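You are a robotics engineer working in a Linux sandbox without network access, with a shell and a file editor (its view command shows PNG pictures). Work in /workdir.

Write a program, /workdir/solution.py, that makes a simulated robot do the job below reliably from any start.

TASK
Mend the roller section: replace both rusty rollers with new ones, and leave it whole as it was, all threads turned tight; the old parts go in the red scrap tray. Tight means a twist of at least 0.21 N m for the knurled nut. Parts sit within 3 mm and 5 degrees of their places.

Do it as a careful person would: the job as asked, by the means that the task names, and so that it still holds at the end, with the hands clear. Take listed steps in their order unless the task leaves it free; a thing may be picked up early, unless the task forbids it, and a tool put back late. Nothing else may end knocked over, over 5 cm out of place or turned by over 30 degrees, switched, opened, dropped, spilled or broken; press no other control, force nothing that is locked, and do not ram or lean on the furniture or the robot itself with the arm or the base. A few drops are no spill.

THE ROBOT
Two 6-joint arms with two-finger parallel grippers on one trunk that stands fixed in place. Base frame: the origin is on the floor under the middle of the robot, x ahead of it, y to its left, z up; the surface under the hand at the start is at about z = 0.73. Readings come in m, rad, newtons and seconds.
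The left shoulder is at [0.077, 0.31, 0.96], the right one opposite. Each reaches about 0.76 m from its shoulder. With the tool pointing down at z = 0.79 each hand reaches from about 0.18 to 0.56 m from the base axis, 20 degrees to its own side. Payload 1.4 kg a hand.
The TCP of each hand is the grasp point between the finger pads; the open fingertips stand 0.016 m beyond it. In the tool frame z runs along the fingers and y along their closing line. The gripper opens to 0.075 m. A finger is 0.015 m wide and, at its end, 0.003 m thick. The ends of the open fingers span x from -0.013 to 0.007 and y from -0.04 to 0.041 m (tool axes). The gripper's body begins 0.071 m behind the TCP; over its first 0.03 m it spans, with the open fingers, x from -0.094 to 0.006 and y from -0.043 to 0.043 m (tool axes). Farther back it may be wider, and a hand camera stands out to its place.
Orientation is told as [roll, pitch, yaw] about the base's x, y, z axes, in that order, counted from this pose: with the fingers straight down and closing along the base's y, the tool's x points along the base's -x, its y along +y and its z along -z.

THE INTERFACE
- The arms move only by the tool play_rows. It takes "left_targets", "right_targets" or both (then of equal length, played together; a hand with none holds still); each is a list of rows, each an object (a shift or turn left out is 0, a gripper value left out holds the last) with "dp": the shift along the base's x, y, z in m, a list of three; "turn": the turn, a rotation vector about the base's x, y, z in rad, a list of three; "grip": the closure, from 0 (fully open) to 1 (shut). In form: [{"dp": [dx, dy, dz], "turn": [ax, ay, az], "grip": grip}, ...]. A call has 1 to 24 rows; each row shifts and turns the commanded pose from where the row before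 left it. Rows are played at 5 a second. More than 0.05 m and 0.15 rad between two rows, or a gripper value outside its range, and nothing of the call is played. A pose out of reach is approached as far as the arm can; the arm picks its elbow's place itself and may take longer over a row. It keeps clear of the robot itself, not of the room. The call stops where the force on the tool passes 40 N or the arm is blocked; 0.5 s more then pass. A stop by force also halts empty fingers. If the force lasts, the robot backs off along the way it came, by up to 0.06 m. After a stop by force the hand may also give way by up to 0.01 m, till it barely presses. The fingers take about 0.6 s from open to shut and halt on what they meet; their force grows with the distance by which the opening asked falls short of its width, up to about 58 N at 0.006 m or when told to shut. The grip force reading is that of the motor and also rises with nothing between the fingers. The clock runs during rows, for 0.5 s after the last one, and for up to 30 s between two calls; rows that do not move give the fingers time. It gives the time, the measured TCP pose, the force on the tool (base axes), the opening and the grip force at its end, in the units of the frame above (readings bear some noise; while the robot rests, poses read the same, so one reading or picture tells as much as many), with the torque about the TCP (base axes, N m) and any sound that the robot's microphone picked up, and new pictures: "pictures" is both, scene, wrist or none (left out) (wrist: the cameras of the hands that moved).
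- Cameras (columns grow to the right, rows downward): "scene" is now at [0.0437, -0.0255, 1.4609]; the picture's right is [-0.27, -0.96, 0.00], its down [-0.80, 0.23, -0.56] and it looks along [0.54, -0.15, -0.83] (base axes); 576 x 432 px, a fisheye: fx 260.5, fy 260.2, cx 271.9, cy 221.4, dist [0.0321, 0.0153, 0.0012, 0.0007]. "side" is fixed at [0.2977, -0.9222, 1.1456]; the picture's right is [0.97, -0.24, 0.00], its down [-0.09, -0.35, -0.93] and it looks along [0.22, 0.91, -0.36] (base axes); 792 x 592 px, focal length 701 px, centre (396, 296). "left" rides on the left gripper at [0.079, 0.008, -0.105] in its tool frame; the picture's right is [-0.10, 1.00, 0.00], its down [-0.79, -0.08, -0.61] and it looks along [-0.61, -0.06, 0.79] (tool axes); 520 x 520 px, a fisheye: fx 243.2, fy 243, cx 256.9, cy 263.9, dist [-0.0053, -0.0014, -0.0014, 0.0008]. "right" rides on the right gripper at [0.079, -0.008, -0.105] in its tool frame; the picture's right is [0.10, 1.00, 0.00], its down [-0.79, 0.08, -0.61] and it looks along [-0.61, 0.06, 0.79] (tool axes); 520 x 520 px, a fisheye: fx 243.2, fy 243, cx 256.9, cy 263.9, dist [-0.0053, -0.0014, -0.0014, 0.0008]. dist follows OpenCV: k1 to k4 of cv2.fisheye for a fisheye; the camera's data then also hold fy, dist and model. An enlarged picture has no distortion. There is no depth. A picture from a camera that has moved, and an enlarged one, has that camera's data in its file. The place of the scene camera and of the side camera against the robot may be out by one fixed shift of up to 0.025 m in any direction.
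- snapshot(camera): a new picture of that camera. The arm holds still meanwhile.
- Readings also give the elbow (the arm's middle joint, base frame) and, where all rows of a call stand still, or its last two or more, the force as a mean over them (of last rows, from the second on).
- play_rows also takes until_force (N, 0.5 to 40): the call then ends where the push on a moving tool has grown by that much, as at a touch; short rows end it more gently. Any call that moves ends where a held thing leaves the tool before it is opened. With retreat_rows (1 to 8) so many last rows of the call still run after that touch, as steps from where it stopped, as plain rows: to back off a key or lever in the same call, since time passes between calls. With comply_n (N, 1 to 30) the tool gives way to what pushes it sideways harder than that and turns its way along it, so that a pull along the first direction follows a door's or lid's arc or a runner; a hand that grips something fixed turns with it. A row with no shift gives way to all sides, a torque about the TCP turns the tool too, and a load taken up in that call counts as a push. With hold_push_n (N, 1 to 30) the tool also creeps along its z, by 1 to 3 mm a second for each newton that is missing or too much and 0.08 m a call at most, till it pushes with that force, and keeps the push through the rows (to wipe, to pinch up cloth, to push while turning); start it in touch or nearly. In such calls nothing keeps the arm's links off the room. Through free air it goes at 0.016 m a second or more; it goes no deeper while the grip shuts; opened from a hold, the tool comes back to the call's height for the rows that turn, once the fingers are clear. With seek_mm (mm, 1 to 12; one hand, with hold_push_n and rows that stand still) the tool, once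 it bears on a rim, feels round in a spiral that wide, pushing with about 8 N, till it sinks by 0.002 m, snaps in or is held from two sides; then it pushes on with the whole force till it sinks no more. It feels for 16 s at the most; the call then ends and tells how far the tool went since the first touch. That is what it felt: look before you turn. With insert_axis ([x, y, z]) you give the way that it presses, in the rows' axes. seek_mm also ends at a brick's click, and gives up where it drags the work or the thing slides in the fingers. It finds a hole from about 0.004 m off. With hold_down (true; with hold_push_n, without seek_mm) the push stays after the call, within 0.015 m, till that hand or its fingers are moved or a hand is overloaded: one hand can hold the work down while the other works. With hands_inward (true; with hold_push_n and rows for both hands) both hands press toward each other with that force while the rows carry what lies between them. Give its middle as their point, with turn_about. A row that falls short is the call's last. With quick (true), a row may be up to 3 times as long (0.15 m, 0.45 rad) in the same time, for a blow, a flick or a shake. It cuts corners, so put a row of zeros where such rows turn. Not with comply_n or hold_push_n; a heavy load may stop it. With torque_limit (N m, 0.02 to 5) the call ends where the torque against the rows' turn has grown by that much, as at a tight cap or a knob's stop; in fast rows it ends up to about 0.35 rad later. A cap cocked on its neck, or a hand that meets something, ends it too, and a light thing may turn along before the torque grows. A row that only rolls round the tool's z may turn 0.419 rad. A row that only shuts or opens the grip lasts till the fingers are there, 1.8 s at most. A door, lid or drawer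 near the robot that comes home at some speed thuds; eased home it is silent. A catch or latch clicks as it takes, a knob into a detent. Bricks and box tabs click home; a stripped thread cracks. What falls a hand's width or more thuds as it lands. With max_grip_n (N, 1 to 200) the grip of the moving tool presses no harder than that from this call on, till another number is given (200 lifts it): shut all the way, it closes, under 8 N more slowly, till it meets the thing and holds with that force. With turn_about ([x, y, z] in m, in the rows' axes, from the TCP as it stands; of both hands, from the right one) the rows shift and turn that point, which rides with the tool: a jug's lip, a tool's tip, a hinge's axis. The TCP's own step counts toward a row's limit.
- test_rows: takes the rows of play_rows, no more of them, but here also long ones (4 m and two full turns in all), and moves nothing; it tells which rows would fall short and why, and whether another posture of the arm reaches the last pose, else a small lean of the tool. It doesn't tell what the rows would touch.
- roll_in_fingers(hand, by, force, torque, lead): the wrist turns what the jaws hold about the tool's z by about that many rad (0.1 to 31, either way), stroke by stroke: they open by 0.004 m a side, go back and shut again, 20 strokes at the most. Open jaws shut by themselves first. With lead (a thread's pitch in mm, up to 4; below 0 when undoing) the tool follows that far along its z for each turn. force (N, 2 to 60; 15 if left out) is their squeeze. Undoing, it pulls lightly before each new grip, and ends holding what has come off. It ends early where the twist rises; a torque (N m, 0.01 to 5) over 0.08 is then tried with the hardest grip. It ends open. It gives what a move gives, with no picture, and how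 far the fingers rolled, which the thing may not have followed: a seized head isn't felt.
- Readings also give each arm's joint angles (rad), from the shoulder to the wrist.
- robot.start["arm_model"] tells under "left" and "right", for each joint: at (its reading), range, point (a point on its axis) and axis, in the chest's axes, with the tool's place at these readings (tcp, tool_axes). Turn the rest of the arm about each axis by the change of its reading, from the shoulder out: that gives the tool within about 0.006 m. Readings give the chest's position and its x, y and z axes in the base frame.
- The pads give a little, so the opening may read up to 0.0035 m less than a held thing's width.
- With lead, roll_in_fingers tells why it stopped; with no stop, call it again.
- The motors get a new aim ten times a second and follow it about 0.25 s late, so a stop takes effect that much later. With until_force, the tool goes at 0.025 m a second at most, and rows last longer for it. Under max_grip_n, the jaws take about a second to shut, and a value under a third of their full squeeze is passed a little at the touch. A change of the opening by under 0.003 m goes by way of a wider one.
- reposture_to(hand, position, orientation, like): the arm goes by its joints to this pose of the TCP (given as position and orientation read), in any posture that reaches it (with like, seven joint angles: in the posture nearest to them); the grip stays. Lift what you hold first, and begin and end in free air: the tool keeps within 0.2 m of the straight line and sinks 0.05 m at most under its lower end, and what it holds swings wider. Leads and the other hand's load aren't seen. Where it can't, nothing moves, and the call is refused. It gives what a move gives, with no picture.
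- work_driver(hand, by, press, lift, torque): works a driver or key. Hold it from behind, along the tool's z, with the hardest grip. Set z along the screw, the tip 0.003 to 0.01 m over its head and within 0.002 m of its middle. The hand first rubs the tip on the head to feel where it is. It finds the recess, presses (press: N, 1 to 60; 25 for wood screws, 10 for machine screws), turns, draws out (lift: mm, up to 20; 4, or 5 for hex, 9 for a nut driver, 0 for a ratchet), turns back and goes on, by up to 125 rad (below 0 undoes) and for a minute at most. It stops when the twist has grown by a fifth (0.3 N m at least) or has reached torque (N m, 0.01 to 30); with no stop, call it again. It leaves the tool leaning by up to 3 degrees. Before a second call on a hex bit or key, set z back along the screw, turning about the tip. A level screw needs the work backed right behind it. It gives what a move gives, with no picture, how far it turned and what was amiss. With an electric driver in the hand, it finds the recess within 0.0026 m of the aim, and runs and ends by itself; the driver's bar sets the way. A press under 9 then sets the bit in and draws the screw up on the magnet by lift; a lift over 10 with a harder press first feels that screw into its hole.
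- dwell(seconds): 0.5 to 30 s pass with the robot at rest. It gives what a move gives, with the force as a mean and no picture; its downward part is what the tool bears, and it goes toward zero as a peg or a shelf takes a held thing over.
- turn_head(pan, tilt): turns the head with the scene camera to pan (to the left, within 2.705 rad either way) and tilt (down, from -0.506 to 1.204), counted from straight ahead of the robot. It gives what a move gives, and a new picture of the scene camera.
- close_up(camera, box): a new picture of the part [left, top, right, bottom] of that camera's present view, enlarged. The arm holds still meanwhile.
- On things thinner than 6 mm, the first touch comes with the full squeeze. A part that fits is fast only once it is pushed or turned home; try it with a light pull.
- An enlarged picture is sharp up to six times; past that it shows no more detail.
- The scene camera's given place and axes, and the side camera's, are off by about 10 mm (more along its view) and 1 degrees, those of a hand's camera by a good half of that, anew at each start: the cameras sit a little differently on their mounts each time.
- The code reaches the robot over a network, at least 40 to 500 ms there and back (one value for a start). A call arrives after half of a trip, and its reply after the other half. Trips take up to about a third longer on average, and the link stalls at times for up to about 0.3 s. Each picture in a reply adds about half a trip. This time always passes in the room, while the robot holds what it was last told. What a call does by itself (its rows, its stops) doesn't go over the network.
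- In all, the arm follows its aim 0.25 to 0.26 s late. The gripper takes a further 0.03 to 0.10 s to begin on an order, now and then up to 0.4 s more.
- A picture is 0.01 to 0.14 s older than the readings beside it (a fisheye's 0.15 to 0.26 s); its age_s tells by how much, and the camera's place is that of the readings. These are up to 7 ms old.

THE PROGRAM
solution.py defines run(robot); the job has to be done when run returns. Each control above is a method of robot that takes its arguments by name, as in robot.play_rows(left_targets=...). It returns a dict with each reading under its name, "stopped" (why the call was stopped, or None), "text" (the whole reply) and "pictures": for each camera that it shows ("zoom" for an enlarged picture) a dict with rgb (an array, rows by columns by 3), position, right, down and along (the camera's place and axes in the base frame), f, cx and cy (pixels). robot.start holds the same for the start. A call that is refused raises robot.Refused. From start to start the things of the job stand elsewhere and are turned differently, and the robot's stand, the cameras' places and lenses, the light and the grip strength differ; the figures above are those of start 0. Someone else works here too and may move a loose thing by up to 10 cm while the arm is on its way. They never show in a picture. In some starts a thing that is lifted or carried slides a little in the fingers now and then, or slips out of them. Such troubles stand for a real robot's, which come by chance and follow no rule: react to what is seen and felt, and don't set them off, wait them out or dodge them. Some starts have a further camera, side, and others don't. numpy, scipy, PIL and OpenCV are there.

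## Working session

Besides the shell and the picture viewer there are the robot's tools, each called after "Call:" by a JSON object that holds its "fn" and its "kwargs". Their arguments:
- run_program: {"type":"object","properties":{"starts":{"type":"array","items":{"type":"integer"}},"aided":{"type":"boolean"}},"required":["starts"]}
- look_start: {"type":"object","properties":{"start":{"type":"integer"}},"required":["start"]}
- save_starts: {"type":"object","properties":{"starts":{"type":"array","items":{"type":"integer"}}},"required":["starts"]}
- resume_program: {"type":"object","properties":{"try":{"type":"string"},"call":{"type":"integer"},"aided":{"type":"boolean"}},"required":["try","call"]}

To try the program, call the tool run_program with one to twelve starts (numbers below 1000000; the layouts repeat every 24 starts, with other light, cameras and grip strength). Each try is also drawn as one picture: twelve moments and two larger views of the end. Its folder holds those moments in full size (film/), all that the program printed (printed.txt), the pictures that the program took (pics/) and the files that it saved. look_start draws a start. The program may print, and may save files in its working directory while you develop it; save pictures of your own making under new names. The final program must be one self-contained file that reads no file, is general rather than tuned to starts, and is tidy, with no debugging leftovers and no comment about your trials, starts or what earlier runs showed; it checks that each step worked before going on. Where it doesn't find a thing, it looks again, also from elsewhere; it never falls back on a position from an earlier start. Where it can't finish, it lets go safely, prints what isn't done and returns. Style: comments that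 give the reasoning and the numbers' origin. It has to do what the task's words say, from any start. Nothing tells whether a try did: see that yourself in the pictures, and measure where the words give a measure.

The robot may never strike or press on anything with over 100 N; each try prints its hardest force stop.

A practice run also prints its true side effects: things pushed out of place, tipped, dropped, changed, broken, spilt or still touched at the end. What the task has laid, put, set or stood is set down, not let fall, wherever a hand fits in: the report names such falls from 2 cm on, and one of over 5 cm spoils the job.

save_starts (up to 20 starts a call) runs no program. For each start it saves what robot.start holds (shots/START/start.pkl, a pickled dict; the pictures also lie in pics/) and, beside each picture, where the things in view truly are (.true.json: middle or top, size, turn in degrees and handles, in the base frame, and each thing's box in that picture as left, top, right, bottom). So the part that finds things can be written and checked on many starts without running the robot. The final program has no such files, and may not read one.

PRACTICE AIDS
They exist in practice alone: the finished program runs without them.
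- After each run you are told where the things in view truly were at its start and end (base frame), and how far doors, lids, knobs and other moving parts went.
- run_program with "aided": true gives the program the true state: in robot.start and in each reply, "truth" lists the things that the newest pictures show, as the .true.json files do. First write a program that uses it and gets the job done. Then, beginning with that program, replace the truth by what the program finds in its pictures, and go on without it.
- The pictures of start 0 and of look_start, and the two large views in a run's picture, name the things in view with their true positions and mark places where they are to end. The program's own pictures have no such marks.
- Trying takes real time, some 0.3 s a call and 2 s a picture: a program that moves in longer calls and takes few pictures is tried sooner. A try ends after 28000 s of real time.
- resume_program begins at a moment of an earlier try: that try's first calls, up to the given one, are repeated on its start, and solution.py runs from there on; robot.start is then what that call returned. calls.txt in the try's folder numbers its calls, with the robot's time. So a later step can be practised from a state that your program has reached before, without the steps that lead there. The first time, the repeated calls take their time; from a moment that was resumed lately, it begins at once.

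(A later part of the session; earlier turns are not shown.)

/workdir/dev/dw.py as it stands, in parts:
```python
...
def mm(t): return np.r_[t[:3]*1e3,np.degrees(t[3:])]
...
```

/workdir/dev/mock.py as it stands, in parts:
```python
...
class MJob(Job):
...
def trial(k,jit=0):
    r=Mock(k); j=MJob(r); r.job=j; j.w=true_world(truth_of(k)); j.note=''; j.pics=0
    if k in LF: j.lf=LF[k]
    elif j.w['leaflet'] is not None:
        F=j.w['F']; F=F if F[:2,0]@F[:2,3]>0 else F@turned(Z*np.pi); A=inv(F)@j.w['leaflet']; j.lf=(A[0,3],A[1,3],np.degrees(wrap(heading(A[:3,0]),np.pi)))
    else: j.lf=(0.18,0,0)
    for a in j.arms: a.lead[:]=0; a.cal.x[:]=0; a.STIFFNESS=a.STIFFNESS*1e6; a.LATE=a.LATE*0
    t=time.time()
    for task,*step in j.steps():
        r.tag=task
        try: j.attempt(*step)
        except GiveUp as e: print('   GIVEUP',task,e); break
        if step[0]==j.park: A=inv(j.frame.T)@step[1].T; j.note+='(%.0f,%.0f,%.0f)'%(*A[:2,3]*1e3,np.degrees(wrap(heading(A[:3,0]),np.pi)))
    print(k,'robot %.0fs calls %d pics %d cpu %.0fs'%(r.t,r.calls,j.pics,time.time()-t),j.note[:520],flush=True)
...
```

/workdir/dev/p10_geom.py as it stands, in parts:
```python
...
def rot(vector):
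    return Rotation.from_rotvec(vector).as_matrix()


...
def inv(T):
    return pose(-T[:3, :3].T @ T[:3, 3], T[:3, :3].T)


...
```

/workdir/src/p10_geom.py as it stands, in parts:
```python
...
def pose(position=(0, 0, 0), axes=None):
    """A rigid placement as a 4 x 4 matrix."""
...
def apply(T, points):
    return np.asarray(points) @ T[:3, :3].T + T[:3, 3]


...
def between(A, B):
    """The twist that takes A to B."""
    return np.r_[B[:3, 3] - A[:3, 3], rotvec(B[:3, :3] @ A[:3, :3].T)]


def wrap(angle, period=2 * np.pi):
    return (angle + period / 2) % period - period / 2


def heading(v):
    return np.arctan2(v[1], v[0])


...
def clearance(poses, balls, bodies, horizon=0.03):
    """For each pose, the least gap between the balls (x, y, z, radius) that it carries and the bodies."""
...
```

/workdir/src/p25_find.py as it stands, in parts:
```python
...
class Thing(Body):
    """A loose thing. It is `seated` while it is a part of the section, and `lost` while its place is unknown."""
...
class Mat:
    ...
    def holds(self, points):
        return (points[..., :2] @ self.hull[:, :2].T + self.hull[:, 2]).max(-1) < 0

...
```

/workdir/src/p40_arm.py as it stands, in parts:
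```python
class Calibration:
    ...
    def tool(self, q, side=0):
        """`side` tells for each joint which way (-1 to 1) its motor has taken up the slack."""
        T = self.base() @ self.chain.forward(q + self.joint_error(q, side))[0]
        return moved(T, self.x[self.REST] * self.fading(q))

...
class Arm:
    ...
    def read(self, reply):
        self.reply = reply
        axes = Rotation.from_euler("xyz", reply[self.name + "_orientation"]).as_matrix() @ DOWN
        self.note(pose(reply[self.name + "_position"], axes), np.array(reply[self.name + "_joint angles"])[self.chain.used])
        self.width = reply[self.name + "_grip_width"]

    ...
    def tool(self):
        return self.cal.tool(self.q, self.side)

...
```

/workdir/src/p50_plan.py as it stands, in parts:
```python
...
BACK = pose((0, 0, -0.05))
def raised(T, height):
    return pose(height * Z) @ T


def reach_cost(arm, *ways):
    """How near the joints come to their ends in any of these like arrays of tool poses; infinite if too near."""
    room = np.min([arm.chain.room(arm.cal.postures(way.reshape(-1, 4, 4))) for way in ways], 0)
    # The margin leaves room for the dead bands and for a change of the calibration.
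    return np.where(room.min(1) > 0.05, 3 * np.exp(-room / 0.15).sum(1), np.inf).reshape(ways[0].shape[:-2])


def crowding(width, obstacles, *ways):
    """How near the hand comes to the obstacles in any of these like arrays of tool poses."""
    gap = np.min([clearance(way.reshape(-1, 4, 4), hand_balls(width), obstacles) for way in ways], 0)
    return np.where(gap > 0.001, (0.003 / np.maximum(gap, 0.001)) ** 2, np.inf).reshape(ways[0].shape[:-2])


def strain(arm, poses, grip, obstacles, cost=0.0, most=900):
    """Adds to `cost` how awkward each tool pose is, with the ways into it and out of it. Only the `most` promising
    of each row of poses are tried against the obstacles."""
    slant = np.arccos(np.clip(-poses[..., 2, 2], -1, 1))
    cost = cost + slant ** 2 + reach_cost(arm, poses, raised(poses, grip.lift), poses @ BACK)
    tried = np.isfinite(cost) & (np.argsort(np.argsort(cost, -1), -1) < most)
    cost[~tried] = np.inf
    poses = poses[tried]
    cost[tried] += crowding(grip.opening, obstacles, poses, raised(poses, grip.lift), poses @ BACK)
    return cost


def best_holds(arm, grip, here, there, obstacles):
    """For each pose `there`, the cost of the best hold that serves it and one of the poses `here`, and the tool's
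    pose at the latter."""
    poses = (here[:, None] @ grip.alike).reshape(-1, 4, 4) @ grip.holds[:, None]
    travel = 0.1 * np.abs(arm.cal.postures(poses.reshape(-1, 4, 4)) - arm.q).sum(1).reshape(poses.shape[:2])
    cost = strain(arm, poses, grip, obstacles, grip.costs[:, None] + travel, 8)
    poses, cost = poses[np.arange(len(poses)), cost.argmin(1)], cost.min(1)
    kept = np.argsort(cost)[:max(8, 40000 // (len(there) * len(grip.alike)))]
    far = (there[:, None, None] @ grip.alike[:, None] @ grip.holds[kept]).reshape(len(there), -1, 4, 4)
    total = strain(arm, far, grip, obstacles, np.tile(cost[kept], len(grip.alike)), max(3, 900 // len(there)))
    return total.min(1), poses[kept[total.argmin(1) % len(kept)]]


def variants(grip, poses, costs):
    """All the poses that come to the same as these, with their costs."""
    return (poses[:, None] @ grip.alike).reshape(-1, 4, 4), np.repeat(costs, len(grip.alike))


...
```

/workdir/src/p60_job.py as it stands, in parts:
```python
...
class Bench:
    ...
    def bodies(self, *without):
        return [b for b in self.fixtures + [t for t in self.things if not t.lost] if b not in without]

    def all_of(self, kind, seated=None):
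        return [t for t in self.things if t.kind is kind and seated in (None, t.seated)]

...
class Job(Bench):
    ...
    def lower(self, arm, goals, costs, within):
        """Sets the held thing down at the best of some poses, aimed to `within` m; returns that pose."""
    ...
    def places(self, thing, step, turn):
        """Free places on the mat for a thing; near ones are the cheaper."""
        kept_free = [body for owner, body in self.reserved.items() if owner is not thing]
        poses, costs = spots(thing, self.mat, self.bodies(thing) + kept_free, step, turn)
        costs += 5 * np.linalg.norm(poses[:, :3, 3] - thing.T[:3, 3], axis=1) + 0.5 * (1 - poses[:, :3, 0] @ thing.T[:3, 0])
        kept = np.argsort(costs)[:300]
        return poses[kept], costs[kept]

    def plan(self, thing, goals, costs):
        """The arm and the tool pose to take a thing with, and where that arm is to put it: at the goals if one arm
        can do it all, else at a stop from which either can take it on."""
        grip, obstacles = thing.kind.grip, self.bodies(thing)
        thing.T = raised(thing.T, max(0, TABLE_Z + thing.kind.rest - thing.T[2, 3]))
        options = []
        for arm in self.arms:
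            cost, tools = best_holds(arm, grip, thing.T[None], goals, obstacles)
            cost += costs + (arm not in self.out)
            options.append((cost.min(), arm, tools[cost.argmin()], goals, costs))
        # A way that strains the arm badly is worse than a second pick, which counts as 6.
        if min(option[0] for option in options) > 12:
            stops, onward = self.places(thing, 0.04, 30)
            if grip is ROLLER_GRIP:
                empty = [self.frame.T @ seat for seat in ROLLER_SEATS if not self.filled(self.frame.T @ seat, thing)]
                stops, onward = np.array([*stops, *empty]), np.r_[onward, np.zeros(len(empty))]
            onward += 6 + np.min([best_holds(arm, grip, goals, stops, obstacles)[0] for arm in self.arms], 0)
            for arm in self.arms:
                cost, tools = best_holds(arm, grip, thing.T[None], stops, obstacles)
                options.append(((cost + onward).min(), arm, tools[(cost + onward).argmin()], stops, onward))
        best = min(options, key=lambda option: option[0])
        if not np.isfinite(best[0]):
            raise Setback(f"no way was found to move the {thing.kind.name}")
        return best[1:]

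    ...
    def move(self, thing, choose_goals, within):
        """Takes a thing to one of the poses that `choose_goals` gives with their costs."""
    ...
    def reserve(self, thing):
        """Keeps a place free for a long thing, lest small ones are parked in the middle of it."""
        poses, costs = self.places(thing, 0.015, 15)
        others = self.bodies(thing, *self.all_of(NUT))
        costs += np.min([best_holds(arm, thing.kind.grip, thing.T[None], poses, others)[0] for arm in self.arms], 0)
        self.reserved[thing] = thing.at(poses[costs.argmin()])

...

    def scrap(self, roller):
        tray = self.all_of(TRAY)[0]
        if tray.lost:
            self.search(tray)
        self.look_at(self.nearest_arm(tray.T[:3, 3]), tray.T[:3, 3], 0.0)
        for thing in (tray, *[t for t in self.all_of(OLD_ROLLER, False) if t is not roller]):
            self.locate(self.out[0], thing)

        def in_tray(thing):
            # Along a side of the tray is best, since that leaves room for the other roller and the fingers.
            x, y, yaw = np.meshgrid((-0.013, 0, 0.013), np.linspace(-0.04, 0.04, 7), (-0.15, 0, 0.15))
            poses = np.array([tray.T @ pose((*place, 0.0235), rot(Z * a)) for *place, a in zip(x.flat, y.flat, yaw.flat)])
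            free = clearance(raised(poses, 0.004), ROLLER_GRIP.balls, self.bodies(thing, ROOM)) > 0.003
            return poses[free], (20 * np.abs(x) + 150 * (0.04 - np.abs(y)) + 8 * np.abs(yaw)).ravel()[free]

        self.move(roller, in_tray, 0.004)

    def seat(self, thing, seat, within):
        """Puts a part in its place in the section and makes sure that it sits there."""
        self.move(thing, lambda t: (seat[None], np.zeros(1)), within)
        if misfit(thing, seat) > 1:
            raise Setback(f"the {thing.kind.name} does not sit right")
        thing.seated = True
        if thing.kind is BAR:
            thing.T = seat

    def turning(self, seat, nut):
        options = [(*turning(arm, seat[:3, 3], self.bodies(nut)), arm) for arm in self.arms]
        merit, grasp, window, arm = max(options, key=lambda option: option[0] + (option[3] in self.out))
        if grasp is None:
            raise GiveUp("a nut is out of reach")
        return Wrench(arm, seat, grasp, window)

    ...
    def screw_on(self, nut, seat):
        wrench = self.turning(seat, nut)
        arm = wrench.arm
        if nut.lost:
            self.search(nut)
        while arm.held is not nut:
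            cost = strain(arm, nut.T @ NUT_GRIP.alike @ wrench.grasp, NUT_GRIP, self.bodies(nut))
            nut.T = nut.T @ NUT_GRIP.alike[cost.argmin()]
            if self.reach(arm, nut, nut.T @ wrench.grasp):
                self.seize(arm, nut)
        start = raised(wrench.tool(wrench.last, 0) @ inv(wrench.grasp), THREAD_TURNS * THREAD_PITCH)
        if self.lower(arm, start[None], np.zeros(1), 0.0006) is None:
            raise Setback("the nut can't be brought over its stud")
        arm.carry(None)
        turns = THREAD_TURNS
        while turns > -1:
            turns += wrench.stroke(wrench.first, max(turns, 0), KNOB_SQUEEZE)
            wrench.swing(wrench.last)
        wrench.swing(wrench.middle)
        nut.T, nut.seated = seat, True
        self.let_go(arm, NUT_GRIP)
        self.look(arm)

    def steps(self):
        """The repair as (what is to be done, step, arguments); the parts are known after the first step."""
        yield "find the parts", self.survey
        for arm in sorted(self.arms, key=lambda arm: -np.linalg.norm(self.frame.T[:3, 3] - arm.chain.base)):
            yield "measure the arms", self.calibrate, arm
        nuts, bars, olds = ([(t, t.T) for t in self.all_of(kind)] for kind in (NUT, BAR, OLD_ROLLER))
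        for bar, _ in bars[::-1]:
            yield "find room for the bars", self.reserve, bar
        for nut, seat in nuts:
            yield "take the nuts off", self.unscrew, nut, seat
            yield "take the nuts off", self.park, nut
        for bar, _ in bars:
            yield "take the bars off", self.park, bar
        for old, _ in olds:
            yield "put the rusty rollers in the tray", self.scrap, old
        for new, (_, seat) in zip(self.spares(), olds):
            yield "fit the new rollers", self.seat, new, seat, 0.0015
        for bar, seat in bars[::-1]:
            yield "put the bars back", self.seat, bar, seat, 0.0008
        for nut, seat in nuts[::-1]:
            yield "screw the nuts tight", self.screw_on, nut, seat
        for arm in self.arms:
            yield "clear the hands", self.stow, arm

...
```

```bash
cd /workdir; python3 - <<'E'
p='/workdir/src/p60_job.py'; s=open(p).read()
a=s.index('        def in_tray(thing):'); b=s.index('        self.move(roller, in_tray')
s=s[:a]+'''        def in_tray(thing):
            # The first goes as far to the far side as the arm allows, so that the second need not pass over it.
            far = np.sign(tray.T[:2, 1] @ tray.T[:2, 3]) * (1 if self.all_of(OLD_ROLLER, True) not in ([], [thing]) else -1)
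            x, y, yaw = np.meshgrid((-0.013, 0, 0.013), np.linspace(-0.04, 0.04, 7), (-0.15, 0, 0.15))
            poses = np.array([tray.T @ pose((*place, 0.0235), rot(Z * a)) for *place, a in zip(x.flat, y.flat, yaw.flat)])
            free = clearance(raised(poses, 0.004), ROLLER_GRIP.balls, self.bodies(thing, ROOM)) > 0.003
            return poses[free], (20 * np.abs(x) + 150 * np.abs(0.032 * far - y) + 5 * np.abs(yaw)).ravel()[free]

'''+s[b:]
s=s.replace("    def scrap(self, roller):","    def scrap(self, roller, first):").replace("(1 if self.all_of(OLD_ROLLER, True) not in ([], [thing]) else -1)","(1 if first else -1)")
s=s.replace("self.scrap, old\n","self.scrap, old, old is olds[0][0]\n")
s=s.replace('''        start = raised(wrench.tool(wrench.last, 0) @ inv(wrench.grasp), THREAD_TURNS * THREAD_PITCH)
        if self.lower(arm, start[None], np.zeros(1), 0.0006) is None:''','''        # The nearer to the window's end it goes on, the longer is the first stroke, which has to catch the thread.
        headings = np.linspace(wrench.last, wrench.middle, 6)
        starts = np.array([wrench.tool(a, THREAD_TURNS * THREAD_PITCH) for a in headings]) @ inv(wrench.grasp)
        if self.lower(arm, starts, 0.3 * np.arange(6), 0.0006) is None:''')
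s=s.replace("best_holds(arm, grip, thing.T[None], goals, obstacles)","best_holds(arm, grip, thing.T[None], [0], goals, obstacles)")
s=s.replace("best_holds(arm, grip, thing.T[None], stops, obstacles)","best_holds(arm, grip, thing.T[None], [0], stops, obstacles)")
s=s.replace("best_holds(arm, thing.kind.grip, thing.T[None], poses, others)","best_holds(arm, thing.kind.grip, thing.T[None], [0], poses, others)")
s=s.replace("best_holds(arm, grip, goals, stops, obstacles)","best_holds(arm, grip, goals, costs, stops, obstacles)")
open(p,'w').write(s)
p='/workdir/src/p50_plan.py'; s=open(p).read()
s=s.replace("def best_holds(arm, grip, here, there, obstacles):","def best_holds(arm, grip, here, costs, there, obstacles):")
s=s.replace('''    poses = (here[:, None] @ grip.alike).reshape(-1, 4, 4) @ grip.holds[:, None]
''','''    here, costs = variants(grip, here, costs)
    poses = here @ grip.holds[:, None]
''').replace("grip.costs[:, None] + travel, 8)","grip.costs[:, None] + costs + travel, 14)")
s=s.replace('''one of the poses `here`, and the tool's
    pose at the latter."""''','''one of the poses `here`, which have
    their own `costs`, and the tool's pose at the latter."""''')
open(p,'w').write(s)
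E
(python3 dev/mock.py 2 6 10 14  > /tmp/m0.txt 2>&1 &); python3 dev/mock.py 21 5 7 17 > /tmp/m1.txt 2>&1; sleep 15; cat /tmp/m0.txt /tmp/m1.txt | uniq -c | sed 's/off//g; s/ t-\?0\]/]/g; s/ p-\?0\]/]/g; s/lean//g; s/^ *1 //' | cut -c1-420
```

```text
2 robot 922s calls 267 pics 59 cpu 30s  turn[r 0 win240](-157,-186,12) turn[r 20 win110](158,-278,-6) bar[r -3](-209,-2,-90) bar[r -9 p25 t-4](-144,24,-90) rus[r -3 p0 t12] rus[r -3 p0 t24] new[l -4 p15] new[l 4 p-15] bar[r -9 p25 t-4] bar[r -3] turn[r 20 win110] turn[r 0 win240]
6 robot 863s calls 239 pics 59 cpu 26s  turn[r 0 win240](-157,-202,6) turn[r 20 win160](158,-84,14) bar[r -3](-209,8,-90) bar[r -6 p12 t-4](-144,8,-90) rus[r -3 p0 t12] rus[r -3 p0 t12] new[r 27 p-15 t12] new[l -47] bar[r -6 p12 t-4] bar[r -3] turn[r 20 win160] turn[r 0 win240]
   GIVEUP put the rusty rollers in the tray no way was found to move the rusty roller
10 robot 381s calls 104 pics 31 cpu 23s  turn[l 0 win240](-152,-55,65) turn[l 10 win230](98,270,14) bar[l 3](117,400,-60) bar[l 5 p-12](-208,-110,-90) rus[l -27 p15]
14 robot 816s calls 222 pics 59 cpu 25s  turn[r 0 win240](-67,-202,-4) turn[r 10 win230](156,-254,-9) bar[r -3](-172,-18,-90) bar[r -5 p12](143,-44,-90) rus[r -3] rus[r -3 p0 t12] new[l -3] new[l -3] bar[r -5 p12] bar[r -3] turn[r 10 win230] turn[r 0 win240]
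   GIVEUP put the rusty rollers in the tray no way was found to move the rusty roller
21 robot 427s calls 114 pics 31 cpu 24s  turn[l 0 win230](-74,216,-6) turn[l 20 win150](167,67,-28) bar[l 5 p-12](-213,2,-90) bar[l 8 p-25](-148,-7,-90) rus[r -53 p48 t12]
5 robot 918s calls 266 pics 59 cpu 22s  turn[r 0 win240](-167,253,-27) turn[r 20 win120](56,-207,-18) bar[r -3](-207,16,-90) bar[r 0 p12 t4](-154,-49,-90) rus[r -4 p15] rus[r -25 p0 t12] new[l 51 p-30] new[l -25] bar[r 0 p12 t4] bar[r -3] turn[r 20 win120] turn[r 0 win240]
7 robot 840s calls 231 pics 59 cpu 30s  turn[r 0 win240](156,-278,-88) turn[r 10 win220](143,-121,21) bar[r -3](-54,-212,-0) bar[r -5 p12](-159,11,-90) rus[r -3] rus[r -3 p0 t12] new[l -3] new[l 3] bar[l 8 p-25] bar[r -3] turn[r 10 win220] turn[r 0 win240]
17 robot 809s calls 225 pics 60 cpu 26s  turn[r 0 win240](-157,-191,14) turn[r 10 win220](53,-204,23) bar[r -3](-209,19,-90) bar[r -5 p12](-144,19,-90) rus[r -3] rus[r -3 p0 t12] new[l -26 p15] new[l -25] bar[r -5 p12] bar[r -3] turn[r 10 win220] turn[r 0 win240]
```

```bash
cd /workdir; python3 - <<'E'
p='/workdir/src/p60_job.py'; s=open(p).read()
a=s.index('        def in_tray(thing):'); b=s.index('    def seat(self')
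s=s[:a]+'''        poses, costs = tray_places(self.arms, tray, self.bodies(roller), first)
        self.move(roller, lambda thing: (poses, costs), 0.004)

'''+s[b:]
open(p,'w').write(s)
p='/workdir/src/p50_plan.py'; s=open(p).read()
s=s.replace('def turning(','''def tray_places(arms, tray, obstacles, first):
    """Poses for a roller on the tray's floor. For the `first`, the cost is that of the best place it leaves."""
    grip = ROLLER_GRIP
    poses = np.array([tray.T @ pose((x, y, 0.0235), rot(Z * yaw)) for x in (-0.013, 0, 0.013)
                      for y in np.linspace(-0.04, 0.04, 7) for yaw in (-0.15, 0, 0.15)])
    poses = poses[clearance(raised(poses, 0.004), grip.balls, obstacles) > 0.003]
    costs = 0.01 / clearance(raised(poses, 0.015), grip.balls, obstacles)
    if first:
        tools = (poses[:, None, None] @ grip.alike[:, None] @ grip.holds).reshape(len(poses), -1, 4, 4)
        cost = np.min([strain(arm, tools, grip, obstacles, np.tile(grip.costs, len(grip.alike)), 25) for arm in arms], 0)
        place, _ = able = np.nonzero(np.isfinite(cost))
        for i, T in enumerate(poses):
            there = [Thing(OLD_ROLLER, T)]
            apart = (clearance(poses, grip.balls, there) > 0.008)[place]
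            left = cost[able][apart] + crowding(grip.opening + 0.004, there, tools[able][apart])
            costs[i] += min(left.min(initial=np.inf), 30)
    return poses, costs - costs.min(initial=np.inf)


def turning(''')
open(p,'w').write(s)
E
(python3 dev/mock.py  10 14  > /tmp/m0.txt 2>&1 &); python3 dev/mock.py 21 5 > /tmp/m1.txt 2>&1; sleep 15; cat /tmp/m0.txt /tmp/m1.txt | uniq -c | sed 's/off//g; s/ t-\?0\]/]/g; s/ p-\?0\]/]/g; s/lean//g; s/^ *1 //' | cut -c1-420
```

```text
   GIVEUP put the rusty rollers in the tray the rusty roller did not get to its place
10 robot 558s calls 183 pics 64 cpu 60s  turn[l 0 win240](-152,-55,65) turn[l 10 win230](98,270,14) bar[l 3](117,400,-60) bar[l 5 p-12](-208,-110,-90) rus[l -3 p0 t0 VIA] rus[l -3 p-0 t-12 VIA] rus[l -3 p-0 t-12 VIA] rus[l -3 p-0 t-12 VIA] rus[l -3 p-0 t-12 VIA] rus[l -3 p-0 t-12 VIA] rus[l -3 p-0 t-12 VIA] rus[l -3 p-0 t-12 VIA] rus[l -3 p-0 t-12 VIA] rus[l -3 p-0 t-12 VIA]
   GIVEUP put the rusty rollers in the tray no way was found to move the rusty roller
21 robot 427s calls 114 pics 31 cpu 25s  turn[l 0 win230](-74,216,-6) turn[l 20 win150](167,67,-28) bar[l 5 p-12](-213,2,-90) bar[l 8 p-25](-148,-7,-90) rus[r -53 p48 t12]
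5 robot 918s calls 266 pics 59 cpu 23s  turn[r 0 win240](-167,253,-27) turn[r 20 win120](56,-207,-18) bar[r -3](-207,16,-90) bar[r 0 p12 t4](-154,-49,-90) rus[r -4 p15] rus[r -25 p0 t12] new[l 51 p-30] new[l -25] bar[r 0 p12 t4] bar[r -3] turn[r 20 win120] turn[r 0 win240]
```

```bash
cd /workdir; sed -i 's/max(8, 40000 \/\/ (len(there)/max(8, 100000 \/\/ (len(there)/; s/max(3, 900 \/\/ len(there))/max(6, 2500 \/\/ len(there))/' src/p50_plan.py
python3 - <<'E'
p='/workdir/dev/mock.py'; s=open(p).read()
s=s.replace("        if step[0]==j.park:","""        if step[0]==j.scrap: A=inv(j.all_of(TRAY)[0].T)@step[1].T; j.note+='{%.0f,%.0f,%.0f}'%(*A[:2,3]*1e3,np.degrees(wrap(heading(A[:3,0]),np.pi)))
        if step[0]==j.park:""")
open(p,'w').write(s)
E
(python3 dev/mock.py  10 14  > /tmp/m0.txt 2>&1 &); python3 dev/mock.py 21 5 > /tmp/m1.txt 2>&1; sleep 15; cat /tmp/m0.txt /tmp/m1.txt | uniq -c | sed 's/off//g; s/ t-\?0\]/]/g; s/ p-\?0\]/]/g; s/lean//g; s/^ *1 //' | cut -c1-420
```

```text
10 robot 807s calls 224 pics 59 cpu 36s  turn[l 0 win240](-152,-55,65) turn[l 10 win230](98,270,14) bar[l 3](117,400,-60) bar[l 5 p-12](-208,-110,-90) rus[l -29 p30]{13,27,0} rus[l 21 p-12 t-12]{-13,-40,0} new[l -3] new[l -3] bar[l 5 p-12] bar[l 5 p-12] turn[l 10 win230] turn[l 0 win240]
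14 robot 815s calls 222 pics 59 cpu 42s  turn[r 0 win240](-67,-202,-4) turn[r 10 win230](156,-254,-9) bar[r -3](-172,-18,-90) bar[r -5 p12](143,-44,-90) rus[r -3]{0,27,0} rus[r -3 p0 t12]{0,-40,0} new[l -3] new[l -3] bar[r -5 p12] bar[r -3] turn[r 10 win230] turn[r 0 win240]
   GIVEUP put the rusty rollers in the tray no way was found to move the rusty roller
21 robot 427s calls 114 pics 31 cpu 40s  turn[l 0 win230](-74,216,-6) turn[l 20 win150](167,67,-28) bar[l 5 p-12](-213,2,-90) bar[l 8 p-25](-148,-7,-90) rus[r -53 p48 t12]{-13,27,-9}
5 robot 918s calls 266 pics 59 cpu 40s  turn[r 0 win240](-167,253,-27) turn[r 20 win120](56,-207,-18) bar[r -3](-207,16,-90) bar[r 0 p12 t4](-154,-49,-90) rus[r -4 p15]{0,27,0} rus[r -25 p0 t12]{0,-40,0} new[l 51 p-30] new[l -25] bar[r 0 p12 t4] bar[r -3] turn[r 20 win120] turn[r 0 win240]
```

```bash
cd /workdir; cat > /tmp/t.py <<'E'
__name__='x'
exec(open('/workdir/dev/mock.py').read())
old=MJob.plan
def plan(j,thing,goals,costs):
    try: return old(j,thing,goals,costs)
    except Setback:
        G=ROLLER_GRIP; tray=j.all_of(TRAY)[0]; arm=j.arms[0]; ob=j.bodies(thing)
        print(len(goals),costs)
        for g in goals:
            c=strain(arm,(g@G.alike)[None]@G.holds[:,None],G,ob,G.costs[:,None]+np.zeros(14),14)
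            if np.isfinite(c.min()): print(mm(between(np.eye(4),inv(tray.T)@g)),c.min(),np.flatnonzero(np.isfinite(c.min(1))))
        stops,on=j.places(thing,0.04,30); print(len(stops))
        for a in j.arms:
            c1=best_holds(a,G,goals,costs,stops,ob)[0]; c2=best_holds(a,G,thing.T[None],[0],stops,ob)[0]
            print(a.name,'to goal',np.isfinite(c1).sum(),'from start',np.isfinite(c2).sum())
            if a.name=='right': print(np.array([apply(inv(j.frame.T),s[:3,3])[:2] for s in stops[np.isfinite(c1)]]).round(2).tolist())
        raise
MJob.plan=plan
trial(21)
E
python3 /tmp/t.py | cut -c1-600
```

```text
13 [1.7  0.95 1.7  0.7  1.13 1.7  0.   1.7  0.06 1.7  0.95 1.7  0.7 ]
[  0.   -40.    23.5    0.     0.    -8.59] 6.8636067331605615 [80 85]
194
right to goal 0 from start 6
[]
left to goal 0 from start 87
   GIVEUP put the rusty rollers in the tray no way was found to move the rusty roller
21 robot 427s calls 114 pics 31 cpu 20s  turn[l lean0 win230](-74,216,-6) turn[l lean20 win150](167,67,-28) bar[l off5 p-12 t0](-213,2,-90) bar[l off8 p-25 t0](-148,-7,-90) rus[r off-53 p48 t12]{-13,27,-9}
```

```bash
cd /workdir; python3 - <<'E'
p='/workdir/src/p50_plan.py'; s=open(p).read()
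a=s.index('def strain('); b=s.index('def best_holds(')
s=s[:a]+'''def strain(arm, poses, grip, obstacles, cost=0.0, batch=900):
    """Adds to `cost` how awkward each tool pose is, with the ways into it and out of it. In each row of poses the
    most promising are tried against the obstacles, a batch at a time, only until one of them is clear."""
    slant = np.arccos(np.clip(-poses[..., 2, 2], -1, 1))
    cost = cost + slant ** 2 + reach_cost(arm, poses, raised(poses, grip.lift), poses @ BACK)
    rank = np.argsort(np.argsort(cost, -1), -1) // batch
    total = np.full(cost.shape, np.inf)
    for turn in range(8):
        tried = np.isfinite(cost) & (rank == turn) & np.isinf(total.min(-1, keepdims=True))
        some = poses[tried]
        total[tried] = cost[tried] + crowding(grip.opening, obstacles, some, raised(some, grip.lift), some @ BACK)
    return total


'''+s[b:]
s=s.replace("max(6, 2500 // len(there))","max(4, 1500 // len(there))")
open(p,'w').write(s)
E
(python3 dev/mock.py  10 14  > /tmp/m0.txt 2>&1 &); python3 dev/mock.py 21 5 > /tmp/m1.txt 2>&1; sleep 15; cat /tmp/m0.txt /tmp/m1.txt | uniq -c | sed 's/off//g; s/ t-\?0\]/]/g; s/ p-\?0\]/]/g; s/lean//g; s/^ *1 //' | cut -c1-420
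```

```text
10 robot 819s calls 226 pics 59 cpu 37s  turn[l 0 win240](-152,-55,65) turn[l 10 win230](98,270,14) bar[l 3](117,400,-60) bar[l 5 p-12](-208,-110,-90) rus[l 21 p-12 t-12]{0,-40,0} rus[l 21 p-12 t-12]{0,27,9} new[l -3] new[l -3] bar[l 5 p-12] bar[l 5 p-12] turn[l 10 win230] turn[l 0 win240]
14 robot 815s calls 222 pics 59 cpu 38s  turn[r 0 win240](-67,-202,-4) turn[r 10 win230](156,-254,-9) bar[r -3](-172,-18,-90) bar[r -5 p12](143,-44,-90) rus[r -3]{0,27,0} rus[r -3 p0 t12]{0,-40,0} new[l -3] new[l -3] bar[r -5 p12] bar[r -3] turn[r 10 win230] turn[r 0 win240]
21 robot 940s calls 261 pics 63 cpu 41s  turn[l 0 win230](-74,216,-6) turn[l 20 win150](167,67,-28) bar[l 5 p-12](-213,2,-90) bar[l 8 p-25](-148,-7,-90) rus[r -53 p48 t12]{-13,27,-9} rus[l -25 p0 t0 VIA] rus[r -75 p48]{0,-40,-9} new[l 19] new[l -3] bar[l 8 p-25] bar[l 3] turn[l 20 win150] turn[l 0 win230]
5 robot 918s calls 266 pics 59 cpu 37s  turn[r 0 win240](-167,253,-27) turn[r 20 win120](56,-207,-18) bar[r -3](-207,16,-90) bar[r 0 p12 t4](-154,-49,-90) rus[r -4 p15]{0,27,0} rus[r -25 p0 t12]{0,-40,0} new[l 51 p-30] new[l -25] bar[r 0 p12 t4] bar[r -3] turn[r 20 win120] turn[r 0 win240]
```

```bash
cd /workdir; ls; ls src dev; wc -l src/*; cat src/p10_geom.py
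```

```text
dev
old
pics
runs
shots
solution.py
src
start0
tmp
dev:
base0.py
dv.py
dw.py
e1.py
e2.py
e3.py
e4.py
e5.py
kin0.py
mk.sh
mock.py
p10_geom.py
p15_parts.py
p20_fit.py
p30_kin.py
p40_arm.py
t_survey.py
x_base.py
x_log.py

src:
p10_geom.py
p15_parts.py
p17_grip.py
p20_fit.py
p25_find.py
p30_kin.py
p40_arm.py
p50_plan.py
p55_nut.py
p60_job.py
  235 src/p10_geom.py
   92 src/p15_parts.py
   42 src/p17_grip.py
  171 src/p20_fit.py
  193 src/p25_find.py
   57 src/p30_kin.py
  270 src/p40_arm.py
  166 src/p50_plan.py
   57 src/p55_nut.py
  441 src/p60_job.py
 1724 total
import functools

import cv2
import numpy as np
from scipy.spatial import ConvexHull
from scipy.spatial.transform import Rotation

X, Y, Z = np.eye(3)
DOWN = np.diag([-1.0, 1.0, -1.0])


def rot(vector):
    return Rotation.from_rotvec(vector).as_matrix()


def rotvec(matrix):
    return Rotation.from_matrix(matrix).as_rotvec()


def pose(position=(0, 0, 0), axes=None):
    """A rigid placement as a 4 x 4 matrix."""
    T = np.eye(4)
    T[:3, 3] = position
    if axes is not None:
        T[:3, :3] = axes
    return T


def turned(vector):
    return pose(axes=rot(vector))


def inv(T):
    return pose(-T[:3, :3].T @ T[:3, 3], T[:3, :3].T)


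def apply(T, points):
    return np.asarray(points) @ T[:3, :3].T + T[:3, 3]


def unit(v):
    return v / np.maximum(np.linalg.norm(v, axis=-1, keepdims=True), 1e-12)


def moved(T, twist, about=None):
    """T shifted by twist[:3] and turned by twist[3:] about a point (its own origin if none is given)."""
    about = T[:3, 3] if about is None else np.asarray(about)
    R = rot(twist[3:])
    return pose(about + twist[:3] + R @ (T[:3, 3] - about), R @ T[:3, :3])


def between(A, B):
    """The twist that takes A to B."""
    return np.r_[B[:3, 3] - A[:3, 3], rotvec(B[:3, :3] @ A[:3, :3].T)]


def wrap(angle, period=2 * np.pi):
    return (angle + period / 2) % period - period / 2


def heading(v):
    return np.arctan2(v[1], v[0])


def tool_axes(yaw, lean=0.0):
    """The tool pointing down, leant so that its tip is ahead of the wrist, then turned about the vertical."""
    return rot(Z * yaw) @ rot(-Y * lean) @ DOWN


class View:
    """A picture with its lens. T places the camera in the base frame."""

    def __init__(self, picture):
        self.rgb = np.asarray(picture["rgb"], np.float32)
        axes = np.column_stack([picture[k] for k in ("right", "down", "along")])
        self.T = pose(picture["position"], Rotation.from_matrix(axes).as_matrix())
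        self.f = np.array([picture["f"], picture.get("fy", picture["f"])], float)
        self.c = np.array([picture["cx"], picture["cy"]], float)
        self.dist = np.asarray(picture["dist"], float) if picture.get("model") == "fisheye" else None

    def bend(self, angle):
        a2 = angle * angle
        k = self.dist
        return angle * (1 + a2 * (k[0] + a2 * (k[1] + a2 * (k[2] + a2 * k[3]))))

    def project(self, points):
        p = (np.asarray(points) - self.T[:3, 3]) @ self.T[:3, :3]
        if self.dist is None:
            return p[..., :2] / np.maximum(p[..., 2:], 1e-6) * self.f + self.c
        r = np.maximum(np.hypot(p[..., 0], p[..., 1]), 1e-9)
        return p[..., :2] * (self.bend(np.arctan2(r, p[..., 2])) / r)[..., None] * self.f + self.c

    def rays(self, pixels):
        m = (np.asarray(pixels, float) - self.c) / self.f
        if self.dist is None:
            return unit(np.concatenate([m, np.ones_like(m[..., :1])], -1)) @ self.T[:3, :3].T
        r = np.maximum(np.linalg.norm(m, axis=-1, keepdims=True), 1e-9)
        angle = r.copy()
        for _ in range(6):
            angle *= r / self.bend(angle)
        return np.concatenate([m / r * np.sin(angle), np.cos(angle)], -1) @ self.T[:3, :3].T

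    def on_level(self, pixels, z):
        d = self.rays(pixels)
        return self.T[:3, 3] + d * ((z - self.T[2, 3]) / d[..., 2:])

    def shows(self, pixels, margin=3):
        h, w = self.rgb.shape[:2]
        u, v = pixels[..., 0], pixels[..., 1]
        inside = (u > margin) & (u < w - 1 - margin) & (v > margin) & (v < h - 1 - margin)
        if self.dist is not None:
            # The picture's round border lies about half its width from the centre.
            inside &= np.linalg.norm(pixels - self.c, axis=-1) < 0.505 * w - margin
        return inside

    def sample(self, pixels, image=None):
        """Colours at an n x m x 2 array of places."""
        return cv2.remap(self.rgb if image is None else image, pixels.astype(np.float32), None, cv2.INTER_LINEAR,
                         borderMode=cv2.BORDER_REPLICATE)


class Block:
    """A convex solid, given by its corners."""

    def __init__(self, corners, stuff, traced=True):
        self.corners = np.asarray(corners, float)
        self.stuff, self.traced = stuff, traced
        planes = ConvexHull(self.corners).equations
        self.planes = planes[np.unique(planes.round(5), axis=0, return_index=True)[1]]
        on = np.abs(self.corners @ self.planes[:, :3].T + self.planes[:, 3]) < 1e-6
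        self.edges = [(i, j, on[i] & on[j]) for i in range(len(on)) for j in range(i) if (on[i] & on[j]).sum() > 1]

    def hit(self, eye, rays):
        height = self.planes[:, :3] @ eye + self.planes[:, 3]
        slope = rays @ self.planes[:, :3].T
        t = -height / np.where(np.abs(slope) < 1e-12, 1e-12, slope)
        enter = np.where(slope < 0, t, -np.inf).max(1)
        leave = np.where(slope < 0, np.inf, t).min(1)
        return np.where((enter < leave) & (enter > 0), enter, np.inf)

    def distance(self, points):
        """Never more than the true distance, and below zero inside."""
        return (points @ self.planes[:, :3].T + self.planes[:, 3]).max(1)

    def outline(self, eye, pitch):
        """Pieces of the edges that face the eye, as (points, tangents), one point for each `pitch` radians."""
        facing = self.planes[:, :3] @ eye + self.planes[:, 3] > 0
        return [stretch(self.corners[i], self.corners[j], eye, pitch) for i, j, faces in self.edges
                if (faces & facing).any()]


class Drum:
    """A round solid from a to b."""

    def __init__(self, a, b, radius, stuff, traced=True):
        self.a, self.b, self.radius = np.asarray(a, float), np.asarray(b, float), radius
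        self.stuff, self.traced = stuff, traced
        self.length = np.linalg.norm(self.b - self.a)
        self.axis = (self.b - self.a) / self.length
        self.corners = np.array([end + side * radius * np.sqrt(1 - self.axis ** 2)
                                 for end in (self.a, self.b) for side in (-1, 1)])

    def distance(self, points):
        along = (points - self.a) @ self.axis
        across = np.linalg.norm(points - self.a - along[:, None] * self.axis, axis=1) - self.radius
        beyond = np.abs(along - self.length / 2) - self.length / 2
        return np.where((across > 0) & (beyond > 0), np.hypot(across, beyond), np.maximum(across, beyond))

    def hit(self, eye, rays):
        e = eye - self.a
        e_along, r_along = e @ self.axis, rays @ self.axis
        e_across, r_across = e - e_along * self.axis, rays - r_along[:, None] * self.axis
        a = np.maximum((r_across ** 2).sum(1), 1e-12)
        b = r_across @ e_across
        square = b * b - a * (e_across @ e_across - self.radius ** 2)
        root = np.sqrt(np.maximum(square, 0))
        r_along = np.where(np.abs(r_along) < 1e-12, 1e-12, r_along)
        t0, t1 = -e_along / r_along, (self.length - e_along) / r_along
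        enter = np.maximum((-b - root) / a, np.minimum(t0, t1))
        leave = np.minimum((-b + root) / a, np.maximum(t0, t1))
        return np.where((square > 0) & (enter < leave) & (enter > 0), enter, np.inf)

    def outline(self, eye, pitch):
        e = eye - self.a
        across = e - (e @ self.axis) * self.axis
        e1 = unit(across + 1e-9)
        e2 = np.cross(self.axis, e1)
        pieces = []
        for end in (self.a, self.b):
            count = int(np.clip(2 * np.pi * self.radius / np.linalg.norm(eye - end) / pitch, 12, 160))
            angle = (np.arange(count)[:, None] + 0.5) * 2 * np.pi / count
            pieces.append((end + self.radius * (np.cos(angle) * e1 + np.sin(angle) * e2),
                           np.cos(angle) * e2 - np.sin(angle) * e1))
        cos = self.radius / max(np.linalg.norm(across), 1e-9)
        if cos < 1 and self.length > 0.001:
            for side in (-1, 1):
                out = self.radius * (cos * e1 + side * np.sqrt(1 - cos * cos) * e2)
                pieces.append(stretch(self.a + out, self.b + out, eye, pitch))
        return pieces


def stretch(a, b, eye, pitch):
    angle = np.arccos(np.clip(unit(a - eye) @ unit(b - eye), -1, 1))
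    count = max(1, int(angle / pitch))
    share = (np.arange(count)[:, None] + 0.5) / count
    return a + share * (b - a), np.tile(unit(b - a), (count, 1))


def box(xs, ys, zs, stuff, traced=True):
    return Block([(x, y, z) for x in xs for y in ys for z in zs], stuff, traced)


class Body:
    """Solids that move as one; T places them in the base frame."""

    def __init__(self, solids, T):
        self.solids, self.T = solids, T
        corners = np.vstack([solid.corners for solid in solids])
        self.low, self.high = corners.min(0), corners.max(0)

    def at(self, T):
        return Body(self.solids, T)


def clearance(poses, balls, bodies, horizon=0.03):
    """For each pose, the least gap between the balls (x, y, z, radius) that it carries and the bodies."""
    points = (np.einsum("nij,bj->nbi", poses[:, :3, :3], balls[:, :3]) + poses[:, None, :3, 3]).reshape(-1, 3)
    radii = np.tile(balls[:, 3], len(poses))
    gaps = np.full(len(points), horizon)
    for body in bodies:
        local = apply(inv(body.T), points)
        near = np.flatnonzero(np.maximum(body.low - local, local - body.high).max(1) < radii + horizon)
        for solid in body.solids if len(near) else ():
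            gaps[near] = np.minimum(gaps[near], solid.distance(local[near]) - radii[near])
    return gaps.reshape(len(poses), len(balls)).min(1)
```

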